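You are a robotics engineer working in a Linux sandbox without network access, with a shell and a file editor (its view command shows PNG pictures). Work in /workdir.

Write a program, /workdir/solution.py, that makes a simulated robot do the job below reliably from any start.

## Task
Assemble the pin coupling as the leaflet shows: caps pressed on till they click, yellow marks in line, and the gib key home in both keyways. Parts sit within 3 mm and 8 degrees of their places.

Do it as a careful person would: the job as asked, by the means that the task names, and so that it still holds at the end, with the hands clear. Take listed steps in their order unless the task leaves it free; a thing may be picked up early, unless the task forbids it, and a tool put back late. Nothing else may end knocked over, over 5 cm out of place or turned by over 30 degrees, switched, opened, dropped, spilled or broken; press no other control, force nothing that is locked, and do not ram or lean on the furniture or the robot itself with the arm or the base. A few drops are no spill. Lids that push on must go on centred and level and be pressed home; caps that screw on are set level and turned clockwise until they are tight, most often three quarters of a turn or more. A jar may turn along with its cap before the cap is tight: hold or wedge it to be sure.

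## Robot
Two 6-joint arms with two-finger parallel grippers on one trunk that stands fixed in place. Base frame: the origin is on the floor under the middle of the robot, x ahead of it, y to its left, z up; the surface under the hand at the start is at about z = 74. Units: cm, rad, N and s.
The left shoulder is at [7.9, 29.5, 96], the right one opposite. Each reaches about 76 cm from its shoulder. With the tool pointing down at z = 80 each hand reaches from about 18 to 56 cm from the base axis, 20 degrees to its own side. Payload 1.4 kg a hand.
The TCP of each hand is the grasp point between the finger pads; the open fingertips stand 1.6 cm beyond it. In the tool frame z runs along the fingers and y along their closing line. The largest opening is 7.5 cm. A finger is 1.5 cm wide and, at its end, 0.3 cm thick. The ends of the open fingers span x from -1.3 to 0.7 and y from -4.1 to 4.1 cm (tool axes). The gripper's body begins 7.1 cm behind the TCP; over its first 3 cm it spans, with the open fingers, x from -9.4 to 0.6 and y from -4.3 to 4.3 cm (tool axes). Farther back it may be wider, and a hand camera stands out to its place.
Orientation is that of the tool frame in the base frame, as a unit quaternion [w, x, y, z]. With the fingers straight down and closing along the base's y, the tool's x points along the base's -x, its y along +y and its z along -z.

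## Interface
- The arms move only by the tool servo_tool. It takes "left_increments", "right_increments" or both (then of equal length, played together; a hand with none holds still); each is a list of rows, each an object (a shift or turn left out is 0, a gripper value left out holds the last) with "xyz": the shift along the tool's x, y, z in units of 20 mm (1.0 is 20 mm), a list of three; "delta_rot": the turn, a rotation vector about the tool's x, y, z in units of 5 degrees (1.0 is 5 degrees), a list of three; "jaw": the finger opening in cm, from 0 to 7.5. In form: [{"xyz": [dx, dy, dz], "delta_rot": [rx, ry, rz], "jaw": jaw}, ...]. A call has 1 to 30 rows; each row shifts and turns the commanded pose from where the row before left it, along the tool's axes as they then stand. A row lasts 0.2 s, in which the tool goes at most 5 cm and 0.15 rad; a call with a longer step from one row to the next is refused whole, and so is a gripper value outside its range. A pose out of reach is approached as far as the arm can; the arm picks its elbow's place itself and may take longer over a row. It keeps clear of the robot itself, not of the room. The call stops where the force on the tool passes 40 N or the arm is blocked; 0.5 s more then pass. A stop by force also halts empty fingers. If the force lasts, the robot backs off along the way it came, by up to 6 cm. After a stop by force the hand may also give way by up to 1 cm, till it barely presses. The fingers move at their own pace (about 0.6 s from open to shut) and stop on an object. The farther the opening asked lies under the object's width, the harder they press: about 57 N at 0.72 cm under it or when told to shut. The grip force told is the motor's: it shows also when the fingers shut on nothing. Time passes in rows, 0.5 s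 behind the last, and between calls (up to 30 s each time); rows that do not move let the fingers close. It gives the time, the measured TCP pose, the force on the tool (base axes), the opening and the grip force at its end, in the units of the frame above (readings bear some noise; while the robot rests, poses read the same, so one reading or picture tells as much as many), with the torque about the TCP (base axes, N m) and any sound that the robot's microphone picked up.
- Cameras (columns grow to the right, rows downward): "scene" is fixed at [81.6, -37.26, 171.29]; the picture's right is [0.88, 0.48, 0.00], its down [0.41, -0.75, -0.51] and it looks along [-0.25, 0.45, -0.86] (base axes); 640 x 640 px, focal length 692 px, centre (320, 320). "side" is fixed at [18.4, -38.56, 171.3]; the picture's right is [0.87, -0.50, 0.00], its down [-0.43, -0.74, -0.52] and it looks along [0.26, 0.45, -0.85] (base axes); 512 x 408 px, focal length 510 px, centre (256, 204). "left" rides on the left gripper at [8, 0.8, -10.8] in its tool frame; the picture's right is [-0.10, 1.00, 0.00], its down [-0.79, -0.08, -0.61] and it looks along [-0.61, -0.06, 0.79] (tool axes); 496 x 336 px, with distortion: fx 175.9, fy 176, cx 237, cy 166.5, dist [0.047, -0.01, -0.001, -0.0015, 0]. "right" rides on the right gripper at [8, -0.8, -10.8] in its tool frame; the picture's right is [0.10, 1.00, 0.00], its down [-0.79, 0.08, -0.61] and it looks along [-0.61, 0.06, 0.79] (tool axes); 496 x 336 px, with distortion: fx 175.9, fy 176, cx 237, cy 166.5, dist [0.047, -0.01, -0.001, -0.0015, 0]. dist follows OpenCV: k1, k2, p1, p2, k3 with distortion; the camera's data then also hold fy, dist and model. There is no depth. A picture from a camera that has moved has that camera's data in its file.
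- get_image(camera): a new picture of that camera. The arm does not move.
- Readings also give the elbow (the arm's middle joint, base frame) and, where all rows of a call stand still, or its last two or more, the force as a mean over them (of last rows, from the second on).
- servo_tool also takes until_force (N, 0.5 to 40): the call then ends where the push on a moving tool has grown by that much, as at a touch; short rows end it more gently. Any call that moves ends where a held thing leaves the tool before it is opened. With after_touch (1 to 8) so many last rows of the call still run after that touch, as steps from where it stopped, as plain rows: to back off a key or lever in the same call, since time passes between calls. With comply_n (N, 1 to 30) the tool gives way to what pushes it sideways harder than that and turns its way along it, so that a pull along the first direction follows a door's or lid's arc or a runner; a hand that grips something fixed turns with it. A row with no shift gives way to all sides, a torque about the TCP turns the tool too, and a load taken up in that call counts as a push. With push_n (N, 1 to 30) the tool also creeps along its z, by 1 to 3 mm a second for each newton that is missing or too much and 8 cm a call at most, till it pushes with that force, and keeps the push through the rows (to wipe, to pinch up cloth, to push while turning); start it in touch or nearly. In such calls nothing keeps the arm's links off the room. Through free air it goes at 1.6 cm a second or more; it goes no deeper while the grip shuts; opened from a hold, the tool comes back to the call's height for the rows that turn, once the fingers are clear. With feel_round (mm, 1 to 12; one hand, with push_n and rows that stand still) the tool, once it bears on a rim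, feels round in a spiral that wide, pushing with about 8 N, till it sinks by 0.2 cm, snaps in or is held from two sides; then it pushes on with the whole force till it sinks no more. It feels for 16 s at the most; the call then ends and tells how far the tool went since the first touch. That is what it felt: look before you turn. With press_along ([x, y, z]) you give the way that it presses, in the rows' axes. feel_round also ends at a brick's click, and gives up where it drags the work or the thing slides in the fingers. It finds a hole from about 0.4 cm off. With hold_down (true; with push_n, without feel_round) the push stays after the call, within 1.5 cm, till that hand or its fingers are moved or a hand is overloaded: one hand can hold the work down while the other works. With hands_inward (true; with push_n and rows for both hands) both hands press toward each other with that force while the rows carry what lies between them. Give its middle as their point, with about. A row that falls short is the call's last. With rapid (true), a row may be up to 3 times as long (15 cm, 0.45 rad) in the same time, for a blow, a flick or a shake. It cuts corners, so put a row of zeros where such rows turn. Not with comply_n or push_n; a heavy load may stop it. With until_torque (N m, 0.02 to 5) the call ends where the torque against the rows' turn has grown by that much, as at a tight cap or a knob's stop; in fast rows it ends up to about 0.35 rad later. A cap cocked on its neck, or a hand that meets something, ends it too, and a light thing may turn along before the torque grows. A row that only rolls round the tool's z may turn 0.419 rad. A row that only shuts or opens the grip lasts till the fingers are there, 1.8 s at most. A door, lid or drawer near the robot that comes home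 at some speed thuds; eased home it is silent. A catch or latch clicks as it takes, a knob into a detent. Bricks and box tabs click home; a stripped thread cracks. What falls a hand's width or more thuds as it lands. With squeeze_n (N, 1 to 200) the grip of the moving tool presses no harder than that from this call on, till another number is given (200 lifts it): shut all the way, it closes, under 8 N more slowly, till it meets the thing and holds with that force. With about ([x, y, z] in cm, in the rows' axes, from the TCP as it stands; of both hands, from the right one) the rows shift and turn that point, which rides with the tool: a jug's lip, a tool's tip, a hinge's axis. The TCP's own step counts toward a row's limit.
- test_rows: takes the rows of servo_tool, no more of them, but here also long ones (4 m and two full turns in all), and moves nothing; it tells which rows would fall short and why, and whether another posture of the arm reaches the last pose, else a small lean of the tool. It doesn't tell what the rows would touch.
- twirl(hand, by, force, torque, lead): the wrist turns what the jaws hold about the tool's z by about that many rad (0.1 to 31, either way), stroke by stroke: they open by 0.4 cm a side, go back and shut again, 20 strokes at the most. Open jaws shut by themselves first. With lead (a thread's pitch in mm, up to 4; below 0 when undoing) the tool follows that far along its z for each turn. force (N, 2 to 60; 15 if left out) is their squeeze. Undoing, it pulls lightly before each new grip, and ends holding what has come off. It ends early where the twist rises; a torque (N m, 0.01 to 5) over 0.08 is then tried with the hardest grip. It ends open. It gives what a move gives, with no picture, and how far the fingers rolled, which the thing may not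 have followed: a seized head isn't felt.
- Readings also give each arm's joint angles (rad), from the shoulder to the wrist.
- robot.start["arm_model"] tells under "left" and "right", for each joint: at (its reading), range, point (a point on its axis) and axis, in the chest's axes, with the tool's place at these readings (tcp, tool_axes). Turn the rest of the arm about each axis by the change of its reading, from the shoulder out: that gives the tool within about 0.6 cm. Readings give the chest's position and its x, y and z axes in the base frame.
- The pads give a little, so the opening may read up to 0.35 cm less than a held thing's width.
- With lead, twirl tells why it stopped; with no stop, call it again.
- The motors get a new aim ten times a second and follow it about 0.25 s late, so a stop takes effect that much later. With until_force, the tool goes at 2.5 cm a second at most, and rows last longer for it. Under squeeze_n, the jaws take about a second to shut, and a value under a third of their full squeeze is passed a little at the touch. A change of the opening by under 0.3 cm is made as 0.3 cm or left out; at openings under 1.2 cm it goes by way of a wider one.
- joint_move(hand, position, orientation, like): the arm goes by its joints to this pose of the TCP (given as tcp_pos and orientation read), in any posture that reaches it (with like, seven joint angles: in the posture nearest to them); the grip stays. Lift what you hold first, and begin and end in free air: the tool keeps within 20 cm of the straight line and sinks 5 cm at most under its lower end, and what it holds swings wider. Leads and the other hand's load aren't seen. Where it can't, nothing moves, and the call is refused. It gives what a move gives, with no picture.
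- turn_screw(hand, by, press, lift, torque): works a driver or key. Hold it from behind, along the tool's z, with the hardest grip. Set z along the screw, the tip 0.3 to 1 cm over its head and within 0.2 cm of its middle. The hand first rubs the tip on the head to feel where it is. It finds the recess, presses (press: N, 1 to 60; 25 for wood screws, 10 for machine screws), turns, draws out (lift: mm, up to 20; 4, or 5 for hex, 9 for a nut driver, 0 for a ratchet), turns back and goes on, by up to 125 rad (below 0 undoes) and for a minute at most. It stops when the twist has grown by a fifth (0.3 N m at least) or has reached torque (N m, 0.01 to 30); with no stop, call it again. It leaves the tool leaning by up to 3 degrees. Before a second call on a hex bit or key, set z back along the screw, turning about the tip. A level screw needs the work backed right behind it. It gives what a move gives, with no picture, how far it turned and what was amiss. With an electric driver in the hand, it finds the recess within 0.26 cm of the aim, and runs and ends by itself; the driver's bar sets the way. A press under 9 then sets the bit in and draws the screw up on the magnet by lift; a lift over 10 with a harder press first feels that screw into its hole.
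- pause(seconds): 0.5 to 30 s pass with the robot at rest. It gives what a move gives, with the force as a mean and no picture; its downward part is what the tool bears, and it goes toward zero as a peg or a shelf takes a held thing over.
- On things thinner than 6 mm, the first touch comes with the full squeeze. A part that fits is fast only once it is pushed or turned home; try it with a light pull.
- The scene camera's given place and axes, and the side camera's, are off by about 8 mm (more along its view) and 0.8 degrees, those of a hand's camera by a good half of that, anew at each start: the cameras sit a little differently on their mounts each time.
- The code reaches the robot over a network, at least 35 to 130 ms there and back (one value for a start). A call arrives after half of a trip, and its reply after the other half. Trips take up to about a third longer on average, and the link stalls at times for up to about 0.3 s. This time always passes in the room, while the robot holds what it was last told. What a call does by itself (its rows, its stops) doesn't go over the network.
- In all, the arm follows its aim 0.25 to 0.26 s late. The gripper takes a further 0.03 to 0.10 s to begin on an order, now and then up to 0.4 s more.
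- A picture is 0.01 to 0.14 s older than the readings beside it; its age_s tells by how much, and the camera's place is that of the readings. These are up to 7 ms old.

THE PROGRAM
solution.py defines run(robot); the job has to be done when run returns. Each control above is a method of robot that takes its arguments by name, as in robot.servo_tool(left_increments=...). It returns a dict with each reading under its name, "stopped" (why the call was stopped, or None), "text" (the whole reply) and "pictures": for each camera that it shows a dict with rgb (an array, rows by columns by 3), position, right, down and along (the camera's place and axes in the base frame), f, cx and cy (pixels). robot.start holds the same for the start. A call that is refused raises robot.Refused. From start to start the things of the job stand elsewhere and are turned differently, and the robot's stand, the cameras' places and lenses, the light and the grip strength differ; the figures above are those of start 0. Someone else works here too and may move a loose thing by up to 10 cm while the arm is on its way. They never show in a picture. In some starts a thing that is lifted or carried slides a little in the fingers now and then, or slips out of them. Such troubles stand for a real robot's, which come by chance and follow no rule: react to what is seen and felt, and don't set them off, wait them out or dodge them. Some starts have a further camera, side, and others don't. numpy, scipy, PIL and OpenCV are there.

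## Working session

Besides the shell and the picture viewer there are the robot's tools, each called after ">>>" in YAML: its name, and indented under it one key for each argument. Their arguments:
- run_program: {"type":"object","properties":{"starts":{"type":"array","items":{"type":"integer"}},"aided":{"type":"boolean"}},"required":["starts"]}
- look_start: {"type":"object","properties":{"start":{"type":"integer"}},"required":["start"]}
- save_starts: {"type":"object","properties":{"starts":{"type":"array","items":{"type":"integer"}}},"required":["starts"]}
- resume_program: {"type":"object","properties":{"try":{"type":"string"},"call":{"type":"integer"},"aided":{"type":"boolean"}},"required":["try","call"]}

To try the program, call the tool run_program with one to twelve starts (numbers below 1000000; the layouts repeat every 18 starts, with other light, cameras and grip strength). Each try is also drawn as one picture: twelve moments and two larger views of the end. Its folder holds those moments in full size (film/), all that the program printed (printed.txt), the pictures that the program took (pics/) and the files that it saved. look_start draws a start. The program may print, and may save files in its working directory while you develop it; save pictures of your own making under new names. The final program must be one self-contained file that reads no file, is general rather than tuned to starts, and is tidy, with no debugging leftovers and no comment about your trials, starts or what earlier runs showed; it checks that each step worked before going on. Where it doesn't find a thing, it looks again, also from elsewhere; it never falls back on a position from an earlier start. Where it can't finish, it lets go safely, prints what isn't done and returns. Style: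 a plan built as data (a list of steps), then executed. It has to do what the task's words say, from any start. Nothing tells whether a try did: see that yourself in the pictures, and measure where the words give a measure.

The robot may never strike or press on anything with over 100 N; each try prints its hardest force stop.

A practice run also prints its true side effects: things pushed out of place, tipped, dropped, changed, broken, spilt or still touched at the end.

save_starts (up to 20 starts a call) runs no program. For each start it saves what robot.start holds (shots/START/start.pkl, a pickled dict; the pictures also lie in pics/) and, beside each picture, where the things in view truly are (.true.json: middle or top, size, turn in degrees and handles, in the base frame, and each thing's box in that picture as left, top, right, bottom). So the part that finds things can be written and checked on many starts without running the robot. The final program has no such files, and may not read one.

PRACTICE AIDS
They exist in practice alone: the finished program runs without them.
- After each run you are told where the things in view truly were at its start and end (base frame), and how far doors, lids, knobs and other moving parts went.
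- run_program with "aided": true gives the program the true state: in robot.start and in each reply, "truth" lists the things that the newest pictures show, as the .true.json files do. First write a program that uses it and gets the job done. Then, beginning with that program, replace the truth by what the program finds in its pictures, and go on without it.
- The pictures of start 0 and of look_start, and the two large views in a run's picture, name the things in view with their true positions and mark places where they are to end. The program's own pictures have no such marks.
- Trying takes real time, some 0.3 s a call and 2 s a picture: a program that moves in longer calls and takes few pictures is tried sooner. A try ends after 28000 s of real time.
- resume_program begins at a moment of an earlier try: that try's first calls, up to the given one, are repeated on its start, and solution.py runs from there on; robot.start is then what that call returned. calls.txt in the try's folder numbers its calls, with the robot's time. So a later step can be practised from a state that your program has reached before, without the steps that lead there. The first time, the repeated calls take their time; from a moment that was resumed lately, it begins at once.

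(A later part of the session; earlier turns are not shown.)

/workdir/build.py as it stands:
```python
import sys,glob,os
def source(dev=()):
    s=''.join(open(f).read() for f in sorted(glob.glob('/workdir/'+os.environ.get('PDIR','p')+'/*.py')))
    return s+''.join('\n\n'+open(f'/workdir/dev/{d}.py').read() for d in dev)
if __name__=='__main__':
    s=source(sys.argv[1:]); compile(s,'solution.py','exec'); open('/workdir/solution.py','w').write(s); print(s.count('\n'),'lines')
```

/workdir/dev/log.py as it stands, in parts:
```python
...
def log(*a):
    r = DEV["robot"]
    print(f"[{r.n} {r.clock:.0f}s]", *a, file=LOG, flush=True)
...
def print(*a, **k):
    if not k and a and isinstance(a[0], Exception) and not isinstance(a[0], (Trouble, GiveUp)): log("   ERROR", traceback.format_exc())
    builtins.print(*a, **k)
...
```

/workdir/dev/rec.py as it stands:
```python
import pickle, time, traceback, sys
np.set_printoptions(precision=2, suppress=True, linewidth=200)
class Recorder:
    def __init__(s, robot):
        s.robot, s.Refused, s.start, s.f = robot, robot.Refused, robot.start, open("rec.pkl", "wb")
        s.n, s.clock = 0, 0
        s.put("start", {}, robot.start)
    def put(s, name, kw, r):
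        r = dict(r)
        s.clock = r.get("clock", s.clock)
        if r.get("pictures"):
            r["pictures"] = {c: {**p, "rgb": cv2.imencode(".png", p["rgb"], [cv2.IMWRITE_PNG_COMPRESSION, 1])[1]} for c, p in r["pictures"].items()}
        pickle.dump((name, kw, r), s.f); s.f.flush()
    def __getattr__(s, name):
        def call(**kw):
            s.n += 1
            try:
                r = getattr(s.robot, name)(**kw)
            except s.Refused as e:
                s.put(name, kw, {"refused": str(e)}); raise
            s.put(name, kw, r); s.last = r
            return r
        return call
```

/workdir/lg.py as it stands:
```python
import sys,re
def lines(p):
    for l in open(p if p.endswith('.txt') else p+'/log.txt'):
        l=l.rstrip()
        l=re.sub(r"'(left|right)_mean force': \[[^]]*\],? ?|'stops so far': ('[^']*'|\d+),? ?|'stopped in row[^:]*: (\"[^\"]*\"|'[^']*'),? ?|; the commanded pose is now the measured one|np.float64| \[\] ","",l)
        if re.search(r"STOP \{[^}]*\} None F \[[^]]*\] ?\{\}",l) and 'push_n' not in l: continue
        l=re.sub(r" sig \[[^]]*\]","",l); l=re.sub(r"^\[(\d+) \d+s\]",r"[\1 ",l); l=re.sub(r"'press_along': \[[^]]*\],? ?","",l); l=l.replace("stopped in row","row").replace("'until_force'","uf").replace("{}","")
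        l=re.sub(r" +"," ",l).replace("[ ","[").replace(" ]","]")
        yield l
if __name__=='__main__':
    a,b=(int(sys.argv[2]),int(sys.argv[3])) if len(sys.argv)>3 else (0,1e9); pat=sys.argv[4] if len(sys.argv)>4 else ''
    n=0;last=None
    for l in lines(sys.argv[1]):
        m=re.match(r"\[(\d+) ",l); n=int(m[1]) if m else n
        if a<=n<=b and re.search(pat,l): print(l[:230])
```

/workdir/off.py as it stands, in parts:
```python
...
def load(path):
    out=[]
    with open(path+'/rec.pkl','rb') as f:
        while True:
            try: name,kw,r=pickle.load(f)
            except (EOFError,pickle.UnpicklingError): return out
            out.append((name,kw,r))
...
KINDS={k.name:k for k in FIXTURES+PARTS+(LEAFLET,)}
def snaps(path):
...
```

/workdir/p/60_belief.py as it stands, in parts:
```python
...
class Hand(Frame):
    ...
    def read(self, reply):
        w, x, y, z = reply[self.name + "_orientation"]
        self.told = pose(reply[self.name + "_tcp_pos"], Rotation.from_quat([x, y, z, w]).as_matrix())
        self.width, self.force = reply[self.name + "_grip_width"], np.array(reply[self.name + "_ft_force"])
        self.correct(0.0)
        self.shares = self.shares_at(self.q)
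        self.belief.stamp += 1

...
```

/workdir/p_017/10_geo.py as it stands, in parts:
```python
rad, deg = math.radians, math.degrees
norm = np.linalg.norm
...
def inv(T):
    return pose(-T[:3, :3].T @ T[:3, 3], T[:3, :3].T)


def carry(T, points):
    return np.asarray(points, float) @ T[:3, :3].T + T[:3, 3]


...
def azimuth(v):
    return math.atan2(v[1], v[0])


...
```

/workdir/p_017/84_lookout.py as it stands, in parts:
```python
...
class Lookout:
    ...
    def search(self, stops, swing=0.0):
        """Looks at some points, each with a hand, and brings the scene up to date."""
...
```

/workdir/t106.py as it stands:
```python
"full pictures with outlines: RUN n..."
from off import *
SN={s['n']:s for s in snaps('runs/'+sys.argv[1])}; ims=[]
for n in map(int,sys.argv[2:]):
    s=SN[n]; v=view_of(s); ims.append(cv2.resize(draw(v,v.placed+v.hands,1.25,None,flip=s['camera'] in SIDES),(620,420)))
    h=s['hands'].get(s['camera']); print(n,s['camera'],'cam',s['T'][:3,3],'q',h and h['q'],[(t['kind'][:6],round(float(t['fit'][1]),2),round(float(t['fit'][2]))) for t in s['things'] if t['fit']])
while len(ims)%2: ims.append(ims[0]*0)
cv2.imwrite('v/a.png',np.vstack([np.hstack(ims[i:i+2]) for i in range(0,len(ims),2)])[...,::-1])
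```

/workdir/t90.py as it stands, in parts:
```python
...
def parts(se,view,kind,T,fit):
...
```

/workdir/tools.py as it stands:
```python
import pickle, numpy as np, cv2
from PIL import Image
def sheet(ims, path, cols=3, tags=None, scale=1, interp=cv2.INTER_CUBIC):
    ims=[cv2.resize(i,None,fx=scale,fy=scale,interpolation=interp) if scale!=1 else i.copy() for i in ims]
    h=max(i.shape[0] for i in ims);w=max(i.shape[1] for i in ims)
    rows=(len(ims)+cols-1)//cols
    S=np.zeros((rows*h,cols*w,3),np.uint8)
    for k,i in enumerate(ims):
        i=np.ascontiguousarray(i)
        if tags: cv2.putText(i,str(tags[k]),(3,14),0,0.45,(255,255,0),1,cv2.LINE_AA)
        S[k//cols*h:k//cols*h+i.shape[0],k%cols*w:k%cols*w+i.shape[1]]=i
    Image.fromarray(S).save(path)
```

```bash
cd /workdir; L="python3 -W ignore lg.py"; echo 127; $L runs/017_start127 488 512 | cut -c1-170 | uniq | head -16; echo 129; $L runs/017_start129 280 325 | cut -c1-170 | uniq | head -30; echo 133; $L runs/017_start133 150 170 | cut -c1-170 | uniq | head -12;  $L runs/017_start133 232 255 | cut -c1-170 | uniq | head -14; $L runs/017_start133 480 500 | cut -c1-170 | uniq | head -14
```

```text
127
[490 obs off [0.1 -0.24 -0.01] lean 0.0 low:0.69/2 pin:0.50/0 buf:0.81/1 | low:0.78/1 pin:0.29/0 buf:0.58/0
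[490 judge 1.79 [1.84, 1.53] at [0.1 -0.24 -0.] lean 1
[490 STEP buffer 3
[490 PICK buffer [34.03 -19.72 74.02] left tilt 25 head -60 open 3.6 cost 0.8
[494 forget buffer [34.03 -19.72 74.02]
[494 TROUBLE the buffer isn't where it was
[504 FOUND ('buffer', array([40.9 , -16.91, 74.8]), 'axis', array([-0., 0., 1.]), 1.9, [0.92, 0.9, 0.94])
[504 FOUND ('gib key', array([67.79, 41.78, 75.79]), 'axis', array([-0.37, 0.64, -0.67]), 1.13, [0.38, None, None])
[504 SEARCHED [('lower ', [51, 4], 1.7), ('upper ', [49, -14], 1.5), ('leafle', [74, -5], 1.7), ('washer', [46, 27], 2.0), ('pin ra', [38, 31], 1.9), ('key ra', [60, 29],
[510 forget buffer [40.89 -16.91 74.]
[510 INSPECTED ('buffer', array([40.86, -16.93, 74.8]), 'axis', array([-0., -0., 1.]), 1.85, [0.89, 0.88, 0.93])
[510 PICK buffer [40.86 -16.93 74.] right tilt 33 head 15 open 3.6 cost 0.5
[512 confirm [40.9 -16.89 74.] rate/sur (0.78, 0.0)
129
[282 obs off [0.3 0.03 0.64] lean 0.0 low:0.76/2 pin:0.54/0 was:0.81/1 | low:0.78/6 was:0.48/1
[282 judge 1.76 [1.84, 1.48] at [0.27 -0.12 0.64] lean 0
[282 STEP washer 2
[282 PICK washer [46.9 18.01 76.] right tilt 40 head 27 open 3.6 cost 1.4
[285 forget washer [48.53 19.85 75.94]
[285 TROUBLE the washer isn't where it was
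[296 FOUND ('gib key', array([64.84, -3.24, 74.3]), 'axis', array([-0.99, -0.11, -0.]), 0.84, [0.61, None, None])
[296 FOUND ('gib key', array([72.95, -34.71, 74.3]), 'axis', array([-1. , 0.06, 0.]), 1.18, [0.47, 0.3, None])
[296 FOUND ('gib key', array([78.23, -35.37, 74.7]), 'axis', array([-1. , 0.08, 0.]), 1.06, [0.41, 0.45, None])
[296 FOUND ('washer', array([46.58, -10.07, 79.4]), 'axis', array([0., -0., 1.]), 1.37, [None, None, 0.33])
[296 SEARCHED [('lower ', [51, -11], 1.7), ('upper ', [61, -29], 1.8), ('leafle', [73, -13], 1.7), ('pin ra', [38, 16], 1.7), ('washer', [49, 20], 1.7), ('key ra', [56, 1
[302 forget washer [46.58 -10.07 79.2]
[302 INSPECTED ('washer', array([46.61, -11.8 , 79.4]), 'axis', array([0., 0., 1.]), 1.0, [0.33, None, None])
[302 PICK washer [49.56 18.13 76.05] left tilt 46 head -18 open 3.6 cost 1.0
[304 forget washer [51.08 19.35 76.11]
[304 TROUBLE the washer isn't where it was
[314 forget gib key [66.73 -2.62 74.3]
[314 forget gib key [74.9 -35.22 74.3]
[314 forget gib key [80.18 -35.54 74.3]
[314 SEARCHED [('lower ', [51, -11], 1.7), ('upper ', [61, -29], 1.8), ('leafle', [73, -13], 1.7), ('pin ra', [38, 16], 1.9), ('washer', [49, 20], 1.9), ('key ra', [56, 1
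[314 PICK washer [49.17 22.48 76.05] left tilt 46 head 27 open 3.6 cost 1.1
[316 confirm [49.13 22.49 76.03] rate/sur (0.55, 0.1)
[318 confirm [49.2 22.53 76.01] rate/sur (0.49, 1.5)
[323 picked w 2.05 grip err mm/deg [0.22 -0. 0.45 0. 0.07 0.45]
[325 PUT washer [53.44 -13.58 79.69] (2.7,) pin
133
[152 obs off [-0.49 0.6 16.44] lean 0.3 low:0.73/2 pin:0.51/0 | low:0.81/1 pin:0.28/0
[153 STOP {uf: 8.0} row 10 (left hand): force F [-4.8 2.6 3.7]
[155 obs off [0.11 -0.15 0.59] lean 0.1 low:0.72/1 pin:0.29/0 | low:0.81/1 pin:0.36/0
[155 insert -> True {'feel': False}
[159 obs off [0.04 -0.15 0.75] lean 0.7 low:0.75/1 pin:0.53/1 | low:0.81/1 pin:0.47/1
[159 judge 1.51 [1.52, 1.48] at [0.13 -0.08 0.74] lean 1
[159 STEP pin 4
[159 PICK pin [33.08 26.05 74.] right tilt 40 head 60 open 2.4 cost 1.1
[160 TROUBLE no way for the right hand
[160 PICK pin [33.08 26.05 74.] left tilt 33 head 30 open 2.4 cost 0.6
[162 confirm [33.12 26.1 74.01] rate/sur (0.65, 0.2)
[164 confirm [33.1 26.09 74.01] rate/sur (0.58, 0.8)
[235 obs off [0.04 0.09 0.3] lean 0.1 low:0.77/3 pin:0.57/0 was:0.81/0 | low:0.70/4 was:0.44/0
[235 judge 1.76 [1.84, 1.4] at [0.08 0.06 0.3] lean 0
[235 STEP washer 2
[235 PICK washer [47.28 17.19 75.96] right tilt 40 head 19 open 3.6 cost 1.6
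[238 forget washer [47.28 17.19 75.96]
[238 TROUBLE the washer isn't where it was
[249 FOUND ('washer', array([47. , -11.16, 79.4]), 'axis', array([-0., -0., 1.]), 1.29, [0.36, 0.64, 0.27])
[249 SEARCHED [('upper ', [55, -50], 1.8), ('lower ', [51, -11], 1.8), ('leafle', [77, -14], 1.7), ('washer', [49, 19], 1.8), ('pin ra', [38, 16], 1.9), ('key ra', [67, 4
[482 obs off [0.22 0.26 -0.48] lean 0.0 low:0.83/1 pin:0.85/1 buf:0.71/1 | low:0.70/2 pin:0.23/2 buf:0.56/2
[482 judge 1.69 [1.72, 1.59] at [0.28 0.2 -0.48] lean 0
[482 STEP buffer 4
[482 PICK buffer [31.72 -36.52 74.03] right tilt 15 head -15 open 3.6 cost 0.2
[484 forget buffer [31.71 -36.52 74.03]
[484 TROUBLE the buffer isn't where it was
[495 FOUND ('buffer', array([36.65, -43.77, 74.83]), 'axis', array([-0., -0., 1.]), 1.82, [0.95, 0.88, None])
[495 SEARCHED [('upper ', [55, -50], 1.7), ('lower ', [51, -11], 1.8), ('leafle', [77, -14], 1.7), ('washer', [49, 19], 2.0), ('pin ra', [38, 16], 1.9), ('key ra', [67, 4
```

```bash
cd /workdir; L="python3 -W ignore lg.py"; echo 135; $L runs/017_start135 660 730 | cut -c1-200 | uniq | head -50; echo 130; $L runs/017_start130 625 700 | cut -c1-200 | uniq | head -50
```

```text
135
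[662 watch from [0.47 33.16 10.49] right tilt 25 head 29
[664 obs off [-2.32 -1.71 21.02] lean 0.6 low:0.71/2 pin:0.66/0 cap:0.52/1 | low:0.78/1 cap:0.59/3
[667 obs off [0.31 0.29 11.43] lean 0.7 low:0.71/1 pin:0.49/0 cap:0.67/0 | low:0.78/7 cap:0.26/1
[668 STOP {uf: 8.0} row 7 (right hand): force F [1.5 1.8 1.6]
[670 obs off [1.07 0.87 4.22] lean 0.7 low:0.71/1 pin:0.40/1 cap:0.69/0 | low:0.78/4 cap:0.48/2
[670 insert -> True {'feel': False}
[671 STOP {'push_n': 25, } None F [-0.3 -0.8 18.9]
[674 obs off [3.86 1.57 0.09] lean 1.0 low:0.72/1 pin:0.73/1 | low:0.79/3 cap:0.31/0
[675 STOP {'push_n': 30, } None F [-2.1 -1.3 24.9]
[678 obs off [5.68 3.09 -0.33] lean 1.5 low:0.71/1 pin:0.66/2 cap:0.27/5 | low:0.79/3
[682 obs off [0.04 -0.06 -0.25] lean 0.0 low:0.71/1 pin:1.01/2 cap:0.40/0 | low:0.80/2
[682 judge 1.37 [1.43, 1.13] at [0.01 -0.07 -0.25] lean 1
[682 AGAIN cap [0.07 -0.01 -0.25]
[682 PICK cap [49.03 2.11 81.82] left tilt 24 head -30 open 3.0 cost 0.5
[685 confirm [49.04 2.1 81.82] rate/sur (0.51, 2.0)
[687 confirm [49.04 2.1 81.83] rate/sur (0.46, 1.8)
[694 picked w 1.68 grip err mm/deg [0.21 -0. 0.55 -0. -0.38 0.13]
[695 STOP {'push_n': 25, } None F [0.3 1.3 24.9]
[698 obs off [0.49 2.08 -1.94] lean 0.4 low:0.80/1 pin:0.68/0 cap:0.38/1 | low:0.68/2
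[699 STOP {'push_n': 30, } None F [-1.4 2. 27.7]
[702 obs off [0.86 2.26 -2.64] lean 0.4 low:0.81/1 pin:0.69/0 cap:0.42/1 | low:0.70/1
[707 obs off [0. 0. 0.] lean 0.0 low:0.82/2 | low:0.68/1
[707 judge 0.01 [0.03, -0.08] at [0. 0. 0.] lean 1
[709 judge 0.69 [0.69] at [-0.3 0.37 -0.57] lean 0
[712 judge 0.04 [0.04] at [-0.3 0.37 -0.58] lean 0
[712 forget cap [48.96 2.09 81.78]
[712 TROUBLE the cap hasn't stayed in its place
[723 FOUND ('cap', array([48.28, 5.01, 80.01]), 'axis', array([1., -0., 0.]), 1.42, [0.39, 0.47, 0.49])
[723 SEARCHED [('lower ', [51, 4], 1.6), ('upper ', [51, -15], 1.8), ('leafle', [72, 5], 1.7), ('pin ra', [38, 32], 1.9), ('washer', [47, 24], 2.0), ('key ra', [58, 36], 1.9), ('shaft', [43, 11], 1.6)
[729 forget cap [47.73 5.03 80.01]
[729 INSPECTED ('cap', array([48.26, 5.01, 80.01]), 'axis', array([1. , -0.03, -0.]), 1.69, [0.88, 0.73, 0.41])
[729 PICK cap [47.71 5.03 80.01] lying right tilt 40 head 88 open 2.0 cost 5.2
130
[625 obs off [1.33 0.41 12.27] lean 1.1 low:0.77/0 pin:0.52/0 cap:0.69/2 | low:0.77/1 pin:0.24/0
[628 obs off [-0.92 0.23 9.69] lean 0.9 low:0.77/3 pin:0.66/1 cap:0.69/2 | low:0.76/1
[629 STOP {uf: 8.0} row 5 (right hand): force F [-4.4 -1.2 1.4]
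[631 obs off [0.64 0.1 4.41] lean 1.2 low:0.77/1 pin:0.56/1 cap:0.65/1 | low:0.77/1 pin:0.30/0
[631 insert -> True {'feel': True}
[632 STOP {'push_n': 25, } None F [-8.7 -2. 21.7]
[634 SLIP cap own
[635 obs off [2.59 0.21 -3.91] lean 2.3 low:0.78/0 pin:0.80/0 cap:0.52/1 | low:0.76/1
[636 STOP {'push_n': 30, } None F [-12.5 -2.6 26.5]
[638 SLIP cap own
[639 obs off [2.6 0.28 8.] lean 1.0 low:0.78/1 pin:0.99/0 cap:0.52/10 | low:0.77/1
[643 obs off [0.1 -0.12 0.19] lean 0.0 low:0.75/2 cap:0.57/1 | low:0.76/0
[643 judge 1.42 [1.48, 1.12] at [0.06 -0.14 0.19] lean 0
[643 AGAIN cap [0.1 -0.12 0.19]
[643 PICK cap [53.59 -13.34 81.81] right tilt 25 head 15 open 3.0 cost 0.5
[645 confirm [53.6 -13.34 81.83] rate/sur (0.56, 1.6)
[647 confirm [53.6 -13.34 81.83] rate/sur (0.53, 0.8)
[652 picked w 1.5 grip err mm/deg [-0.59 0. -0.24 -0. 0.67 -0.64]
[653 STOP {'push_n': 25, } None F [-4.1 0.1 22.5]
[655 SLIP cap own
[656 obs off [3.56 0.99 8.78] lean 2.9 low:0.79/0 pin:0.84/0 cap:0.45/9 | low:0.76/0 pin:0.32/0
[657 STOP {'push_n': 30, } None F [4.5 2.1 2.9]
[658 SLIP cap own
[659 obs off [16.08 4.23 -11.93] lean 0.5 low:0.78/1 pin:0.77/2 cap:0.54/1 | low:0.75/0
[663 obs off [0. 0. 0.] lean 0.0 low:0.79/3 pin:1.14/11 | low:0.76/0
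[663 judge 0.05 [0.05, 0.0] at [0. 0. 0.] lean 2
[665 judge 0.52 [0.52] at [0.27 -0.33 -2.1] lean 2
[668 judge -0.42 [-0.42] at [0.28 -0.33 -2.1] lean 2
[668 forget cap [53.75 -13.29 81.58]
[668 TROUBLE the cap hasn't stayed in its place
[679 FOUND ('cap', array([64.51, -12.44, 74.54]), 'axis', array([0., -0., -1.]), 1.72, [0.89, 0.83, 0.62])
[679 SEARCHED [('lower ', [51, -11], 1.7), ('upper ', [48, -39], 1.5), ('leafle', [73, -18], 1.7), ('pin ra', [38, 14], 2.0), ('washer', [49, 15], 2.0), ('key ra', [58, 20], 1.9), ('gib ke', [58, 13],
[685 forget cap [64.52 -12.44 75.09]
[685 INSPECTED ('cap', array([64.45, -12.47, 74.55]), 'axis', array([0., 0., -1.]), 1.77, [0.86, 0.86, 0.9])
[685 PICK cap [64.45 -12.47 75.1] lying right tilt 51 head 42 open 3.0 cost 2.4
[687 confirm [64.55 -12.49 75.1] rate/sur (0.71, 0.2)
[689 confirm [64.57 -12.46 75.11] rate/sur (0.74, 1.2)
[694 STOP {uf: 6.0} row 3 (right hand): force F [2. 0.4 -1.6]
[695 picked w 1.5 grip err mm/deg [0.52 -1.04 0.17 0.38 0.22 0.18]
[697 PUT cap [32.46 -24.27 75.03] () None
[699 obs off [1.55 -0.08 29.22] lean 0.4 low:0.82/5 cap:0.84/0
[700 STOP {uf: 8.0} row 13 (right hand): force F [2.3 -0.6 -1.]
```

```bash
cd /workdir; python3 -W ignore - <<'E'
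from off import *
S=snaps('runs/017_start129'); print([(s['n'],s['camera']) for s in S if 280<s['n']<318])
for s in S:
    if 280<s['n']<318 or s['n'] in (28,29): print(s['n'],[(t['kind'],t['T'][:3,3].round(1).tolist(),round(deg(azimuth(t['T'][:3,0])))) for t in s['things'] if t['kind']=='washer rack'],[t['T'][:2,3].round(1).tolist() for t in s['things'] if t['kind']=='washer'])
E
python3 -W ignore t106.py 017_start129 285 296 304 316 2>&1 | cut -c1-250
```

```text
[(281, 'right'), (282, 'left'), (285, 'right'), (286, 'left'), (287, 'right'), (290, 'left'), (293, 'right'), (295, 'scene'), (296, 'side'), (298, 'right'), (300, 'right'), (302, 'right'), (304, 'left'), (305, 'left'), (306, 'right'), (308, 'left'), (311, 'right'), (313, 'scene'), (314, 'side'), (316, 'left')]
28 [] []
29 [] []
281 [('washer rack', [49.0, 20.1, 74.0], 87)] [[49.4, 27.3], [49.2, 22.5], [46.9, 18.0], [53.4, -8.7]]
282 [('washer rack', [49.0, 20.1, 74.0], 87)] [[49.4, 27.3], [49.2, 22.5], [46.9, 18.0], [53.5, -8.7]]
285 [('washer rack', [49.0, 20.1, 74.0], 87)] [[49.4, 27.3], [49.2, 22.6], [48.5, 19.9], [53.5, -8.7]]
286 [('washer rack', [49.0, 20.1, 74.0], 87)] [[49.4, 27.3], [49.2, 22.6], [53.5, -8.7]]
287 [('washer rack', [49.0, 20.1, 74.0], 87)] [[49.4, 27.3], [49.2, 22.6], [53.5, -8.7]]
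290 [('washer rack', [49.1, 20.1, 74.0], 87)] [[49.4, 27.3], [49.1, 22.5], [53.5, -8.7]]
293 [('washer rack', [49.1, 20.1, 74.0], 87)] [[49.4, 27.3], [49.1, 22.5], [53.5, -8.7]]
295 [('washer rack', [49.1, 20.1, 74.0], 87)] [[49.4, 27.3], [49.1, 22.5], [53.5, -8.7]]
296 [('washer rack', [49.1, 20.1, 74.0], 87)] [[49.4, 27.3], [49.1, 22.5], [53.5, -8.7]]
298 [('washer rack', [49.0, 20.1, 74.0], 87)] [[49.4, 27.3], [49.1, 22.5], [53.5, -8.7], [49.6, 18.1], [46.6, -10.1]]
300 [('washer rack', [49.0, 20.1, 74.0], 87)] [[49.4, 27.3], [49.1, 22.5], [53.5, -8.7], [49.6, 18.1], [46.6, -10.1]]
302 [('washer rack', [49.0, 20.1, 74.0], 87)] [[49.4, 27.3], [49.1, 22.5], [53.5, -8.7], [49.6, 18.1], [46.6, -10.1]]
304 [('washer rack', [49.1, 20.1, 74.0], 87)] [[49.4, 27.3], [49.1, 22.5], [53.5, -8.7], [51.1, 19.3], [46.6, -11.8]]
305 [('washer rack', [49.1, 20.1, 74.0], 87)] [[49.4, 27.3], [49.1, 22.5], [53.5, -8.7], [46.6, -11.8]]
306 [('washer rack', [49.1, 20.1, 74.0], 87)] [[49.4, 27.3], [49.2, 22.5], [53.5, -8.7], [46.6, -11.8]]
308 [('washer rack', [49.1, 20.1, 74.1], 87)] [[49.4, 27.3], [49.2, 22.5], [53.5, -8.7], [46.6, -11.8]]
311 [('washer rack', [49.1, 20.1, 74.1], 87)] [[49.4, 27.3], [49.2, 22.5], [53.5, -8.7], [46.6, -11.8]]
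313 [('washer rack', [49.1, 20.1, 74.1], 87)] [[49.4, 27.3], [49.2, 22.5], [53.5, -8.7], [46.6, -11.8]]
314 [('washer rack', [49.1, 20.1, 74.1], 87)] [[49.4, 27.3], [49.2, 22.5], [53.5, -8.7], [46.6, -11.8]]
316 [('washer rack', [49.1, 20.1, 74.0], 87)] [[49.5, 27.3], [49.1, 22.5], [53.5, -8.7], [46.6, -11.8], [49.0, 17.7]]
285 right cam [34.87 10.93 82.46] q [ 0.92  1.19  0.8   0.5  -0.27 -0.36] [('pin ra', 0.96, 5), ('washer', 0.85, 3), ('key ra', 0.81, 0), ('washer', 0.38, 0), ('washer', 0.45, 17)]
296 side cam [ -10.9  -136.55  172.51] q None [('lower ', 0.72, 1), ('upper ', 0.7, 0), ('leafle', 0.82, 4), ('pin ra', 0.77, 0), ('washer', 0.83, 0), ('buffer', 0.82, 0), ('buffer', 0.79, 0), ('cap', 0.8, 1), ('buffer', 0.77, 0), ('cap', 0.8, 1), ('
304 left cam [35.66 23.84 80.77] q [-0.26  0.51  2.22 -0.33 -0.05 -0.05] [('lower ', 0.66, 2), ('upper ', 0.59, 1), ('washer', 0.85, 1), ('key ra', 0.85, 2), ('washer', 0.51, 0), ('washer', 0.4, 12)]
316 left cam [34.87 16.72 80.89] q [-0.33  0.53  2.12 -0.06  0.52  0.62] [('pin ra', 0.97, 4), ('washer', 0.85, 3), ('key ra', 0.89, 4), ('washer', 0.52, 1), ('washer', 0.55, 0)]
```

```bash
cd /workdir; cat t93.py | head -30; python3 -W ignore t93.py 017_start129 284 317 5 49 18 76 2>&1 | tail -3 | cut -c1-200
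```

```text
"t93 RUN a b r [kind]: crops of the pictures of a call range round the wanted thing (or last thing of a kind)"
from off import *
run,a,b,r=sys.argv[1],int(sys.argv[2]),int(sys.argv[3]),float(sys.argv[4]); ims=[];tags=[]; p=None
if len(sys.argv)>6: p=np.array(sys.argv[5:8],float)
for s in snaps('runs/'+run):
    if a<=s['n']<=b:
        c=[carry(t['T'],KINDS[t['kind']].shape.middle) for t in s['things'] if (t['kind'].startswith(sys.argv[5]) and t['wanted'] if len(sys.argv)==6 else t['wanted'])]
        if c and len(sys.argv)<7: p=c[-1]
        if p is not None and view_of(s).shows(view_of(s).pixels(p)): ims.append(np.ascontiguousarray(crop(s,p,r,230))); tags.append(f"{s['n']} {s['camera']}")
sheet(ims[:20],'v/a.png',5,tags)
```

View /workdir/v/a.png

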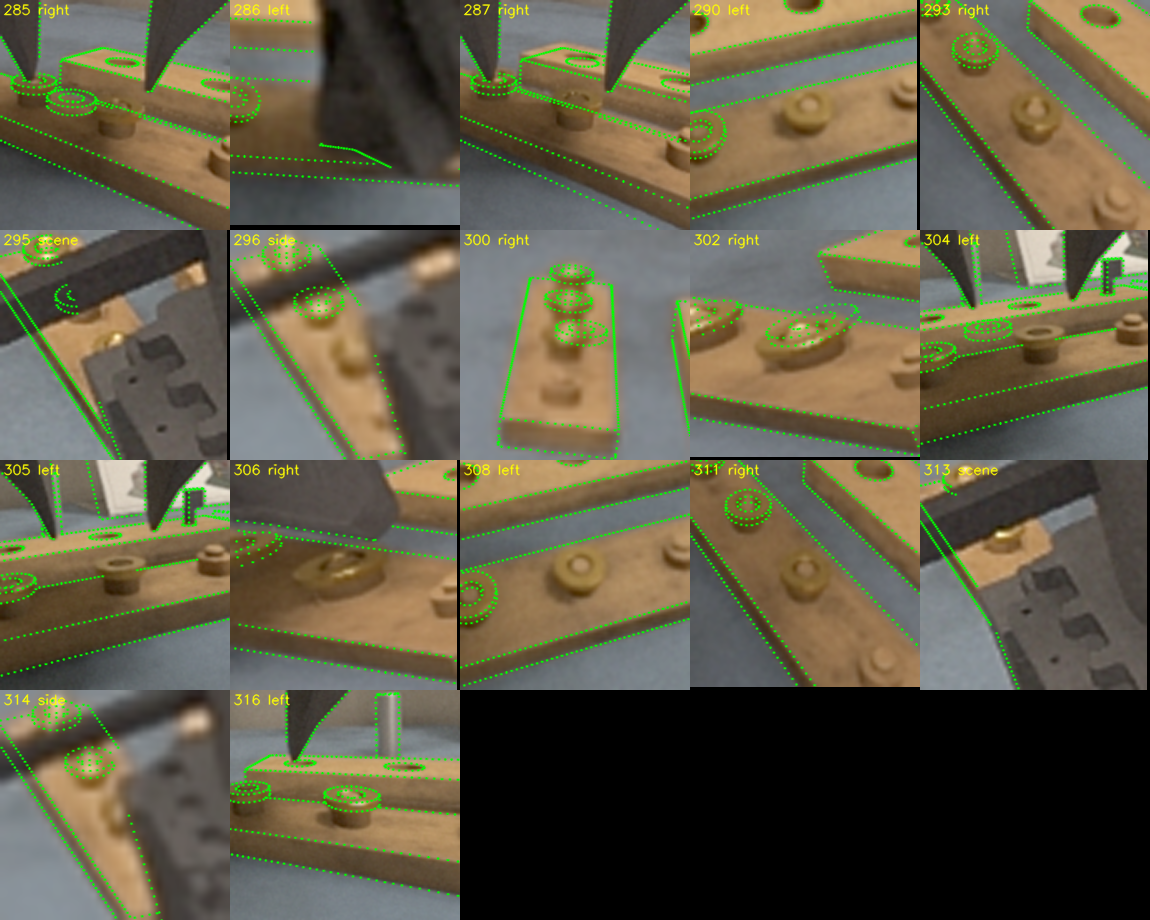

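```bash
cd /workdir; cat > t116.py <<'E'
"where parts sit in racks, just before they're taken"
from off import *
import glob,collections
out=collections.defaultdict(list)
for run in sorted(glob.glob('runs/017_*')):
    S=snaps(run); prev=None
    for s in S:
        held=[t for t in s['things'] if t.get('state')=='held']
        if held and prev and not any(t.get('state')=='held' for t in prev['things']):
            k=held[0]['kind']; c=min((t for t in prev['things'] if t['kind']==k),key=lambda t:norm(t['T'][:2,3]-held[0]['T'][:2,3]))
            for r in prev['things']:
                if r['kind'].endswith('rack'):
                    p=carry(inv(r['T']),c['T'][:3,3])
                    for x,z,d,l in KINDS[r['kind']].sockets:
                        if k in l and norm(p-(x,0,z))<1.5: out[k,r['kind'],x].append(p-(x,0,z))
        prev=s
for k,v in sorted(out.items()): print(k,len(v),'mean',(np.mean(v,0)*10).round(1),'sd',(np.std(v,0)*10).round(1),'max',(abs(np.array(v)).max(0)*10).round(1))
E
timeout 500 python3 -W ignore t116.py 2>&1 | tail -20
cat > t117.py <<'E'
"cap: last look before the first press, and what came of it"
import re,glob,sys
for run in sorted(glob.glob('runs/01[67]_*')):
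    try: L=open(run+'/log.txt').read().split('\n')
    except: continue
    cap=False
    for i,l in enumerate(L):
        if 'PUT' in l: cap='PUT cap' in l and 'pin' in l
        if cap and 'insert ->' in l:
            o=[x for x in L[i-4:i] if 'obs off' in x][-1]; v=[float(x) for x in re.search(r'off \[(.*?)\]',o).group(1).split()]
            nxt=[x for x in L[i+1:i+6] if 'push_n' in x]
            print(run[4:],l.split()[0],'True' in l.split('->')[1][:6],'h %.1f lat %.1f'%(v[2],(v[0]**2+v[1]**2)**.5),'feel' if 'feel_round' in ''.join(L[i-4:i]) else '',[('snap' in x or 'click' in x) for x in nxt] if 'True' in l.split('->')[1][:6] else '')
E
python3 t117.py > v/caps.txt; grep -c . v/caps.txt; grep " True h" v/caps.txt | sort -k5 -n | awk '{print $5,$7,$8,$9,$10}' | tr '\n' ';'; echo; echo; grep " False h" v/caps.txt | sort -k5 -n | awk '{print $5,$7,$8}' | tr '\n' ';'
```

```text
('gib key', 'key rack', 6.4) 10 mean [-1.1  0.5 -0.4] sd [1.2 0.7 0.4] max [2.8 1.6 0.9]
('gib key', 'pin rack', -7.2) 2 mean [-2.3  0.7  0.9] sd [0.  0.5 0. ] max [2.3 1.3 0.9]
('gib key', 'pin rack', 7.2) 1 mean [ 2.2 -1.6  0.8] sd [0. 0. 0.] max [2.2 1.6 0.8]
('washer', 'washer rack', -7.2) 12 mean [-0.1  0.2  0.4] sd [0.6 0.4 0.5] max [1.1 0.9 1.5]
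('washer', 'washer rack', -2.4) 12 mean [-0.1  0.   0.1] sd [0.2 0.4 0.3] max [0.5 0.9 0.6]
('washer', 'washer rack', 2.4) 12 mean [0.2 0.  0.2] sd [1.4 0.4 0.2] max [3.8 0.7 0.6]
('washer', 'washer rack', 7.2) 12 mean [-0.1  0.1  0.5] sd [0.7 0.4 0.4] max [1.6 0.6 1.2]
98
-0.6 1.7 feel [False, False];-0.6 0.4 feel [False, False];-0.6 2.1 [False, False] ;-0.2 0.4 [True]  ;-0.1 0.4 [True]  ;-0.0 0.8 [True]  ;0.1 0.6 feel [False, False];0.1 1.1 [True]  ;0.2 0.8 feel [False, False];0.3 0.5 [True]  ;0.4 1.6 [True]  ;0.4 0.8 [True]  ;0.4 0.3 [True]  ;0.6 2.0 [True]  ;0.6 1.2 [True]  ;0.7 1.0 [True]  ;0.7 0.4 [False, False] ;0.8 0.8 [True]  ;0.8 0.5 feel [True] ;0.8 3.2 [True]  ;0.8 0.3 [True]  ;0.8 0.7 [True]  ;0.9 0.5 [True]  ;0.9 0.5 [True]  ;0.9 0.2 [True]  ;0.9 0.2 [True]  ;0.9 0.7 [True]  ;1.0 0.5 [True]  ;1.0 0.9 [True]  ;1.1 1.4 [True]  ;1.1 0.5 [True]  ;1.1 0.2 [False, True] ;1.1 0.3 [True]  ;1.1 0.3 [True]  ;1.2 0.3 [False, True] ;1.2 1.8 [True]  ;1.2 3.7 [True]  ;1.3 2.6 [True]  ;1.4 0.5 [True]  ;1.4 1.3 [True]  ;1.4 3.3 [True]  ;1.4 2.7 [True]  ;1.4 3.6 [True]  ;1.4 2.1 [True]  ;1.5 2.2 [True]  ;1.6 2.3 [True]  ;1.6 3.1 [True]  ;1.7 0.5 [True]  ;1.7 1.7 [True]  ;1.7 5.0 [True]  ;1.8 0.3 [True]  ;1.9 1.0 [True]  ;1.9 0.7 [True]  ;2.0 2.9 [True]  ;2.1 1.3 [True]  ;2.2 1.0 [True]  ;2.6 0.2 [True]  ;2.6 0.4 [True]  ;3.4 0.3 [True]  ;3.4 0.9 [True]  ;3.4 0.4 [True]  ;3.6 0.9 [True]  ;3.8 0.3 [True]  ;3.8 0.6 [True]  ;3.9 0.3 [True]  ;4.2 2.1 [True]  ;4.2 1.4 [False, False] ;4.3 0.4 [False, True] ;4.3 0.4 [True]  ;4.3 0.8 [True]  ;4.4 0.3 [True]  ;4.4 0.6 [False, False] ;4.5 1.2 [False, True] ;4.5 0.6 [True]  ;

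4.6 1.5 ;4.7 0.4 ;4.7 0.6 ;4.7 0.8 ;4.7 1.0 ;4.8 0.6 ;4.9 0.6 ;4.9 0.8 ;5.0 1.2 ;5.0 1.1 ;5.0 2.8 ;5.2 0.5 ;5.4 0.9 ;5.4 2.3 ;5.5 1.4 ;5.5 4.8 ;5.7 0.4 ;5.8 1.1 ;6.0 5.0 ;6.3 2.9 ;6.3 1.3 ;6.6 0.5 ;6.6 3.9 ;7.2 2.0 ;
```

```bash
cd /workdir; grep "False, False\|False, True" v/caps.txt; L="python3 -W ignore lg.py"; $L runs/017_start127 600 645 | cut -c1-200 | uniq | head -40; grep -c "AGAIN cap" runs/01[2-7]*/log.txt | grep -v ":0" | tr '\n' ' '
```

```text
/016_start108 [568 True h 1.2 lat 0.3  [False, True]
/016_start111 [599 True h 4.3 lat 0.4  [False, True]
/016_start120 [521 True h -0.6 lat 1.7 feel [False, False]
/017_start125 [587 True h 4.5 lat 1.2  [False, True]
/017_start127 [608 True h 0.7 lat 0.4  [False, False]
/017_start128 [507 True h 1.1 lat 0.2  [False, True]
/017_start130 [631 True h 4.4 lat 0.6  [False, False]
/017_start131 [519 True h -0.6 lat 0.4 feel [False, False]
/017_start131 [562 True h -0.6 lat 2.1  [False, False]
/017_start132 [678 True h 0.1 lat 0.6 feel [False, False]
/017_start134 [647 True h 0.2 lat 0.8 feel [False, False]
/017_start135 [670 True h 4.2 lat 1.4  [False, False]
[602 obs off [1.43 -2.18 11.19] lean 1.4 low:0.83/1 pin:0.57/0 cap:0.69/0 | low:0.77/5 cap:0.43/0
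[605 obs off [-2.43 1.65 9.79] lean 0.4 low:0.82/2 pin:0.58/1 cap:0.69/0 | low:0.77/4 cap:0.44/0
[606 STOP {uf: 8.0} row 7 (left hand): force F [-6.1 3.3 2.5]
[608 obs off [0.27 -0.24 0.71] lean 0.4 low:0.82/1 pin:1.00/0 cap:0.75/0 | low:0.77/3 cap:0.27/2
[608 insert -> True {'feel': False}
[609 STOP {'push_n': 25, } None F [-10.6 6. 25.]
[612 obs off [0.69 -0.84 0.8] lean 0.4 low:0.83/1 pin:0.81/0 cap:0.68/0 | low:0.78/2 cap:0.27/1
[613 STOP {'push_n': 30, } None F [-11.8 6.5 27.6]
[616 obs off [0.55 -1.14 1.02] lean 1.9 low:0.83/1 pin:0.85/1 cap:0.62/2 | low:0.77/2 cap:0.24/1
[621 obs off [-0.13 -0.04 0.31] lean 0.0 low:0.82/1 cap:0.82/0 | low:0.78/2 cap:0.70/0
[621 judge 1.83 [1.87, 1.72] at [-0.1 -0.1 0.31] lean 1
[621 AGAIN cap [-0.12 -0.07 0.31]
[621 PICK cap [53.56 6.06 81.83] left tilt 24 head -30 open 3.0 cost 0.6
[623 confirm [53.56 6.06 81.83] rate/sur (0.8, 0.3)
[625 confirm [53.56 6.07 81.83] rate/sur (0.8, 0.1)
[630 picked w 1.49 grip err mm/deg [-0.82 0. 0.62 -0. -0.17 0.33]
[631 STOP {'push_n': 25, } None F [-6.1 2.3 21.5]{'heard': 'snap'}
[634 obs off [2.66 -1.75 -0.37] lean 0.7 low:0.83/1 pin:0.69/2 cap:0.72/1 | low:0.77/2 cap:0.28/0
[638 obs off [-0.08 -0.04 -0.8] lean 0.0 low:0.83/1 cap:0.82/1 | low:0.78/2 cap:0.68/1
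[638 judge 1.83 [1.87, 1.68] at [-0.05 -0.07 -0.8] lean 0
[638 STEP cap 2
[638 PICK cap [67.95 12.93 73.93] left tilt 40 head -15 open 3.0 cost 2.3
[640 confirm [67.89 13. 73.91] rate/sur (0.84, 0.5)
[642 confirm [67.92 12.99 73.9] rate/sur (0.84, 0.4)
runs/014_start76/log.txt:1 runs/015_start100/log.txt:2 runs/015_start105/log.txt:2 runs/015_start91/log.txt:1 runs/015_start95/log.txt:2 runs/015_start99/log.txt:1 runs/017_start127/log.txt:1 runs/017_start130/log.txt:1 runs/017_start135/log.txt:1 
```

```bash
cd /workdir; python3 - <<'E'
import glob,re
n=0
for f in sorted(glob.glob('runs/01[0-7]*/log.txt')):
    T=open(f).read(); parts=re.split(r'(?=\[\d+ \d+s\] STEP )',T)
    for i,p in enumerate(parts[:-1]):
        if 'STEP cap' in p[:30]:
            n+=1; c=len(re.findall(r"'heard': '[^']*(?:snap|click)",p))
            if c!=1 or 'AGAIN' in p: print(f[5:-8],p[:28].split('\n')[0],'clicks',c,'again',p.count('AGAIN'),'trouble',p.count('TROUBLE'))
        elif re.search(r"'heard': '[^']*(?:snap|click)",p): print('  other',f[5:-8],p[:30].split('\n')[0])
print(n)
E
```

```text
010_start13 [591 562s] STEP cap 1 clicks 0 again 0 trouble 0
010_start13 [626 596s] STEP cap 2 clicks 0 again 0 trouble 0
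010_start17 [625 598s] STEP cap 2 clicks 0 again 0 trouble 0
010_start17 [711 675s] STEP cap 4 clicks 0 again 0 trouble 0
010_start2 [61 88s] STEP cap 1 clicks 0 again 0 trouble 0
010_start2 [61 88s] STEP cap 2 clicks 0 again 0 trouble 0
010_start2 [61 88s] STEP cap 3 clicks 0 again 0 trouble 0
010_start2 [61 88s] STEP cap 4 clicks 0 again 0 trouble 0
010_start36 [480 463s] STEP cap 1 clicks 0 again 0 trouble 7
010_start36 [480 463s] STEP cap 2 clicks 0 again 0 trouble 0
010_start36 [480 463s] STEP cap 3 clicks 0 again 0 trouble 0
010_start36 [480 463s] STEP cap 4 clicks 0 again 0 trouble 0
010_start39 [229 251s] STEP cap 2 clicks 0 again 0 trouble 0
010_start39 [229 251s] STEP cap 3 clicks 0 again 0 trouble 0
010_start39 [229 251s] STEP cap 4 clicks 0 again 0 trouble 0
010_start41 [369 359s] STEP cap 3 clicks 0 again 0 trouble 0
010_start41 [369 359s] STEP cap 4 clicks 0 again 0 trouble 0
010_start43 [109 126s] STEP cap 1 clicks 0 again 0 trouble 0
010_start43 [109 126s] STEP cap 2 clicks 0 again 0 trouble 0
010_start43 [109 126s] STEP cap 3 clicks 0 again 0 trouble 0
010_start43 [109 126s] STEP cap 4 clicks 0 again 0 trouble 0
010_start47 [87 91s] STEP cap 1 clicks 0 again 0 trouble 0
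010_start47 [87 91s] STEP cap 2 clicks 0 again 0 trouble 0
010_start47 [87 91s] STEP cap 3 clicks 0 again 0 trouble 0
010_start47 [87 91s] STEP cap 4 clicks 0 again 0 trouble 0
010_start50 [738 768s] STEP cap 2 clicks 0 again 0 trouble 0
010_start51 [599 637s] STEP cap 4 clicks 0 again 0 trouble 0
010_start9 [689 638s] STEP cap 2 clicks 0 again 0 trouble 0
010_start9 [721 662s] STEP cap 3 clicks 0 again 0 trouble 7
010_start9 [721 662s] STEP cap 4 clicks 0 again 0 trouble 0
011_start54 [596 598s] STEP cap 1 clicks 1 again 1 trouble 0
011_start64 [733 772s] STEP cap 4 clicks 0 again 2 trouble 1
011_start69 [760 781s] STEP cap 2 clicks 0 again 1 trouble 3
014_start76 [656 790s] STEP cap 4 clicks 1 again 1 trouble 0
014_start84 [575 568s] STEP cap 4 clicks 0 again 0 trouble 2
015_start100 [725 1194s] STEP cap 2 clicks 0 again 2 trouble 2
015_start105 [535 754s] STEP cap 1 clicks 1 again 1 trouble 0
015_start105 [683 976s] STEP cap 2 clicks 1 again 1 trouble 0
015_start91 [400 581s] STEP cap 1 clicks 1 again 1 trouble 0
015_start95 [451 639s] STEP cap 1 clicks 1 again 1 trouble 0
015_start95 [579 805s] STEP cap 2 clicks 1 again 1 trouble 0
015_start99 [489 650s] STEP cap 1 clicks 1 again 1 trouble 0
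017_start127 [580 676s] STEP cap 1 clicks 1 again 1 trouble 0
017_start130 [592 640s] STEP cap 2 clicks 1 again 1 trouble 1
017_start135 [648 728s] STEP cap 4 clicks 1 again 1 trouble 1
229
```

```bash
cd /workdir; L="python3 -W ignore lg.py"; $L runs/015_start100 725 900 'PICK|PUT|insert|STOP|judge|TROUBLE|AGAIN|STEP|picked' | cut -c1-150 | uniq | head -48; grep -n "heard" dev/rec.py dev/log.py | head
```

```text
[725 STEP cap 2
[725 PICK cap [37.08 -15.46 74.02] right tilt 25 head 30 open 3.0 cost 0.7
[735 STOP None F [4.6 -2.3 -2.3]{'heard': 'thud, thud, thud, thud'}
[736 TROUBLE the fingers missed the cap
[742 TROUBLE a close look shows no part there
[753 PICK cap [70.56 -28. 73.95] right tilt 46 head -0 open 3.0 cost 2.2
[762 picked w 1.51 F 33.5 grip err mm/deg [0.78 0. 0.27 0. 0.76 0.05]
[765 PUT cap [53.08 -4.37 81.77] (0.6,) pin
[773 STOP {uf: 8.0} row 7 (right hand): force F [1.2 1.6 0.2]
[775 insert -> False {'feel': False}
[786 STOP {uf: 8.0} row 8 (right hand): force F [1. 3.5 0.6]
[788 insert -> True {'feel': True}
[789 STOP {'push_n': 25, } None F [-8.6 -4.7 17.5]
[793 STOP {'push_n': 30, } None F [-6. -2.2 17.1]
[800 judge 1.73 [1.73, 0.0] at [-0.15 -0.01 0.95] lean 1
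[803 judge 1.85 [1.85] at [-0.35 0.01 0.97] lean 0
[803 AGAIN cap [-0.31 -0.17 0.97]
[803 PICK cap [53.04 -4.37 81.87] right tilt 33 head 29 open 3.0 cost 0.6
[815 picked w 1.51 F 35.5 grip err mm/deg [-0.9 -0. 0.53 -0. -0.44 0.02]
[816 STOP {'push_n': 25, } None F [-10.1 -6.5 25.1]
[820 STOP {'push_n': 30, } None F [-9.4 -6.4 27.1]
[827 judge 1.82 [1.83, 1.5] at [-0.21 0.05 0.06] lean 1
[827 AGAIN cap [-0.2 -0.06 0.06]
[827 PICK cap [53.1 -4.36 81.78] right tilt 32 head 28 open 3.0 cost 0.6
[836 picked w 1.51 F 34.5 grip err mm/deg [-0.43 -0. 1.26 0. -0.17 -0.21]
[837 STOP {'push_n': 25, } None F [-9.7 -5.5 23.6]
[841 STOP {'push_n': 30, } None F [-10.8 -7.4 26.]
[849 judge 1.69 [1.72, 1.43] at [-0.19 0.05 0.38] lean 0
[849 STEP upper half
[849 PICK upper half [63.36 -16.07 73.92] right tilt 46 head 72 open 5.2 cost 2.1
[858 picked w 3.75 F 52.9 grip err mm/deg [1.15 -0. -0.29 0. -0.06 -0.48]
[861 PUT upper half [50.63 -1.92 80.13] (2.75, 1.5) lower half
[873 STOP {uf: 8.0} row 7 (right hand): force F [0.3 -0.2 1.4]
[875 insert -> True {'feel': False}
[876 STOP {'push_n': 12.0, } None F [-4.4 -1.8 11.]
[883 judge 1.69 [1.71, 1.61] at [-0.31 0.26 1.] lean 0
[883 PICK shaft [53.35 31.58 73.98] left tilt 15 head -96 open 3.4 cost 0.8
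[892 picked w 1.9 F 53.3 grip err mm/deg [-0. -1.38 0.23 -0.06 0. 0.23]
[894 PUT shaft [53.8 20.89 74.87] () None
[898 insert -> True {'feel': False}
```

```bash
cd /workdir; python3 -W ignore - <<'E'
from off import *
import glob
for run in ['runs/015_start100','runs/011_start64','runs/011_start69','runs/014_start84']:
    R=load(run); print(run,[(i,n,r.get('heard')) for i,(n,a,r) in enumerate(R) if isinstance(r,dict) and r.get('heard')])
import collections; C=collections.Counter()
for run in glob.glob('runs/01[5-7]_*'):
    try: R=load(run)
    except Exception as e: continue
    for n,a,r in R:
        if isinstance(r,dict) and r.get('heard'): C[n,r['heard'].split(',')[0]]+=1
print(C)
E
ls runs/015_start100 | head -20; tail -5 runs/015_start100/printed.txt
```

```text
runs/015_start100 [(683, 'servo_tool', 'snap'), (735, 'servo_tool', 'thud, thud, thud, thud')]
runs/011_start64 [(662, 'servo_tool', 'snap'), (697, 'servo_tool', 'snap'), (726, 'servo_tool', 'snap')]
runs/011_start69 [(752, 'servo_tool', 'snap'), (801, 'servo_tool', 'thud, thud')]
runs/014_start84 [(492, 'servo_tool', 'snap'), (528, 'servo_tool', 'snap'), (568, 'servo_tool', 'snap'), (588, 'servo_tool', 'thud'), (639, 'servo_tool', 'thud')]
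Counter({('servo_tool', 'snap'): 95, ('servo_tool', 'thud'): 5})
calls.txt
film
film.png
log.txt
meta.pkl
pics
printed.txt
rec.pkl
solution.py
state_150_pin1.pkl
state_243_pin2.pkl
state_289_washer1.pkl
state_29_centringpiece.pkl
state_367_washer2.pkl
state_416_buffer1.pkl
state_491_buffer2.pkl
state_544_cap1.pkl
state_725_cap2.pkl
state_849_upperhalf.pkl
state_901_shaft.pkl
a close look shows no part there
a close look shows no part there
a close look shows no part there
a close look shows no part there
Not done: gib key
```

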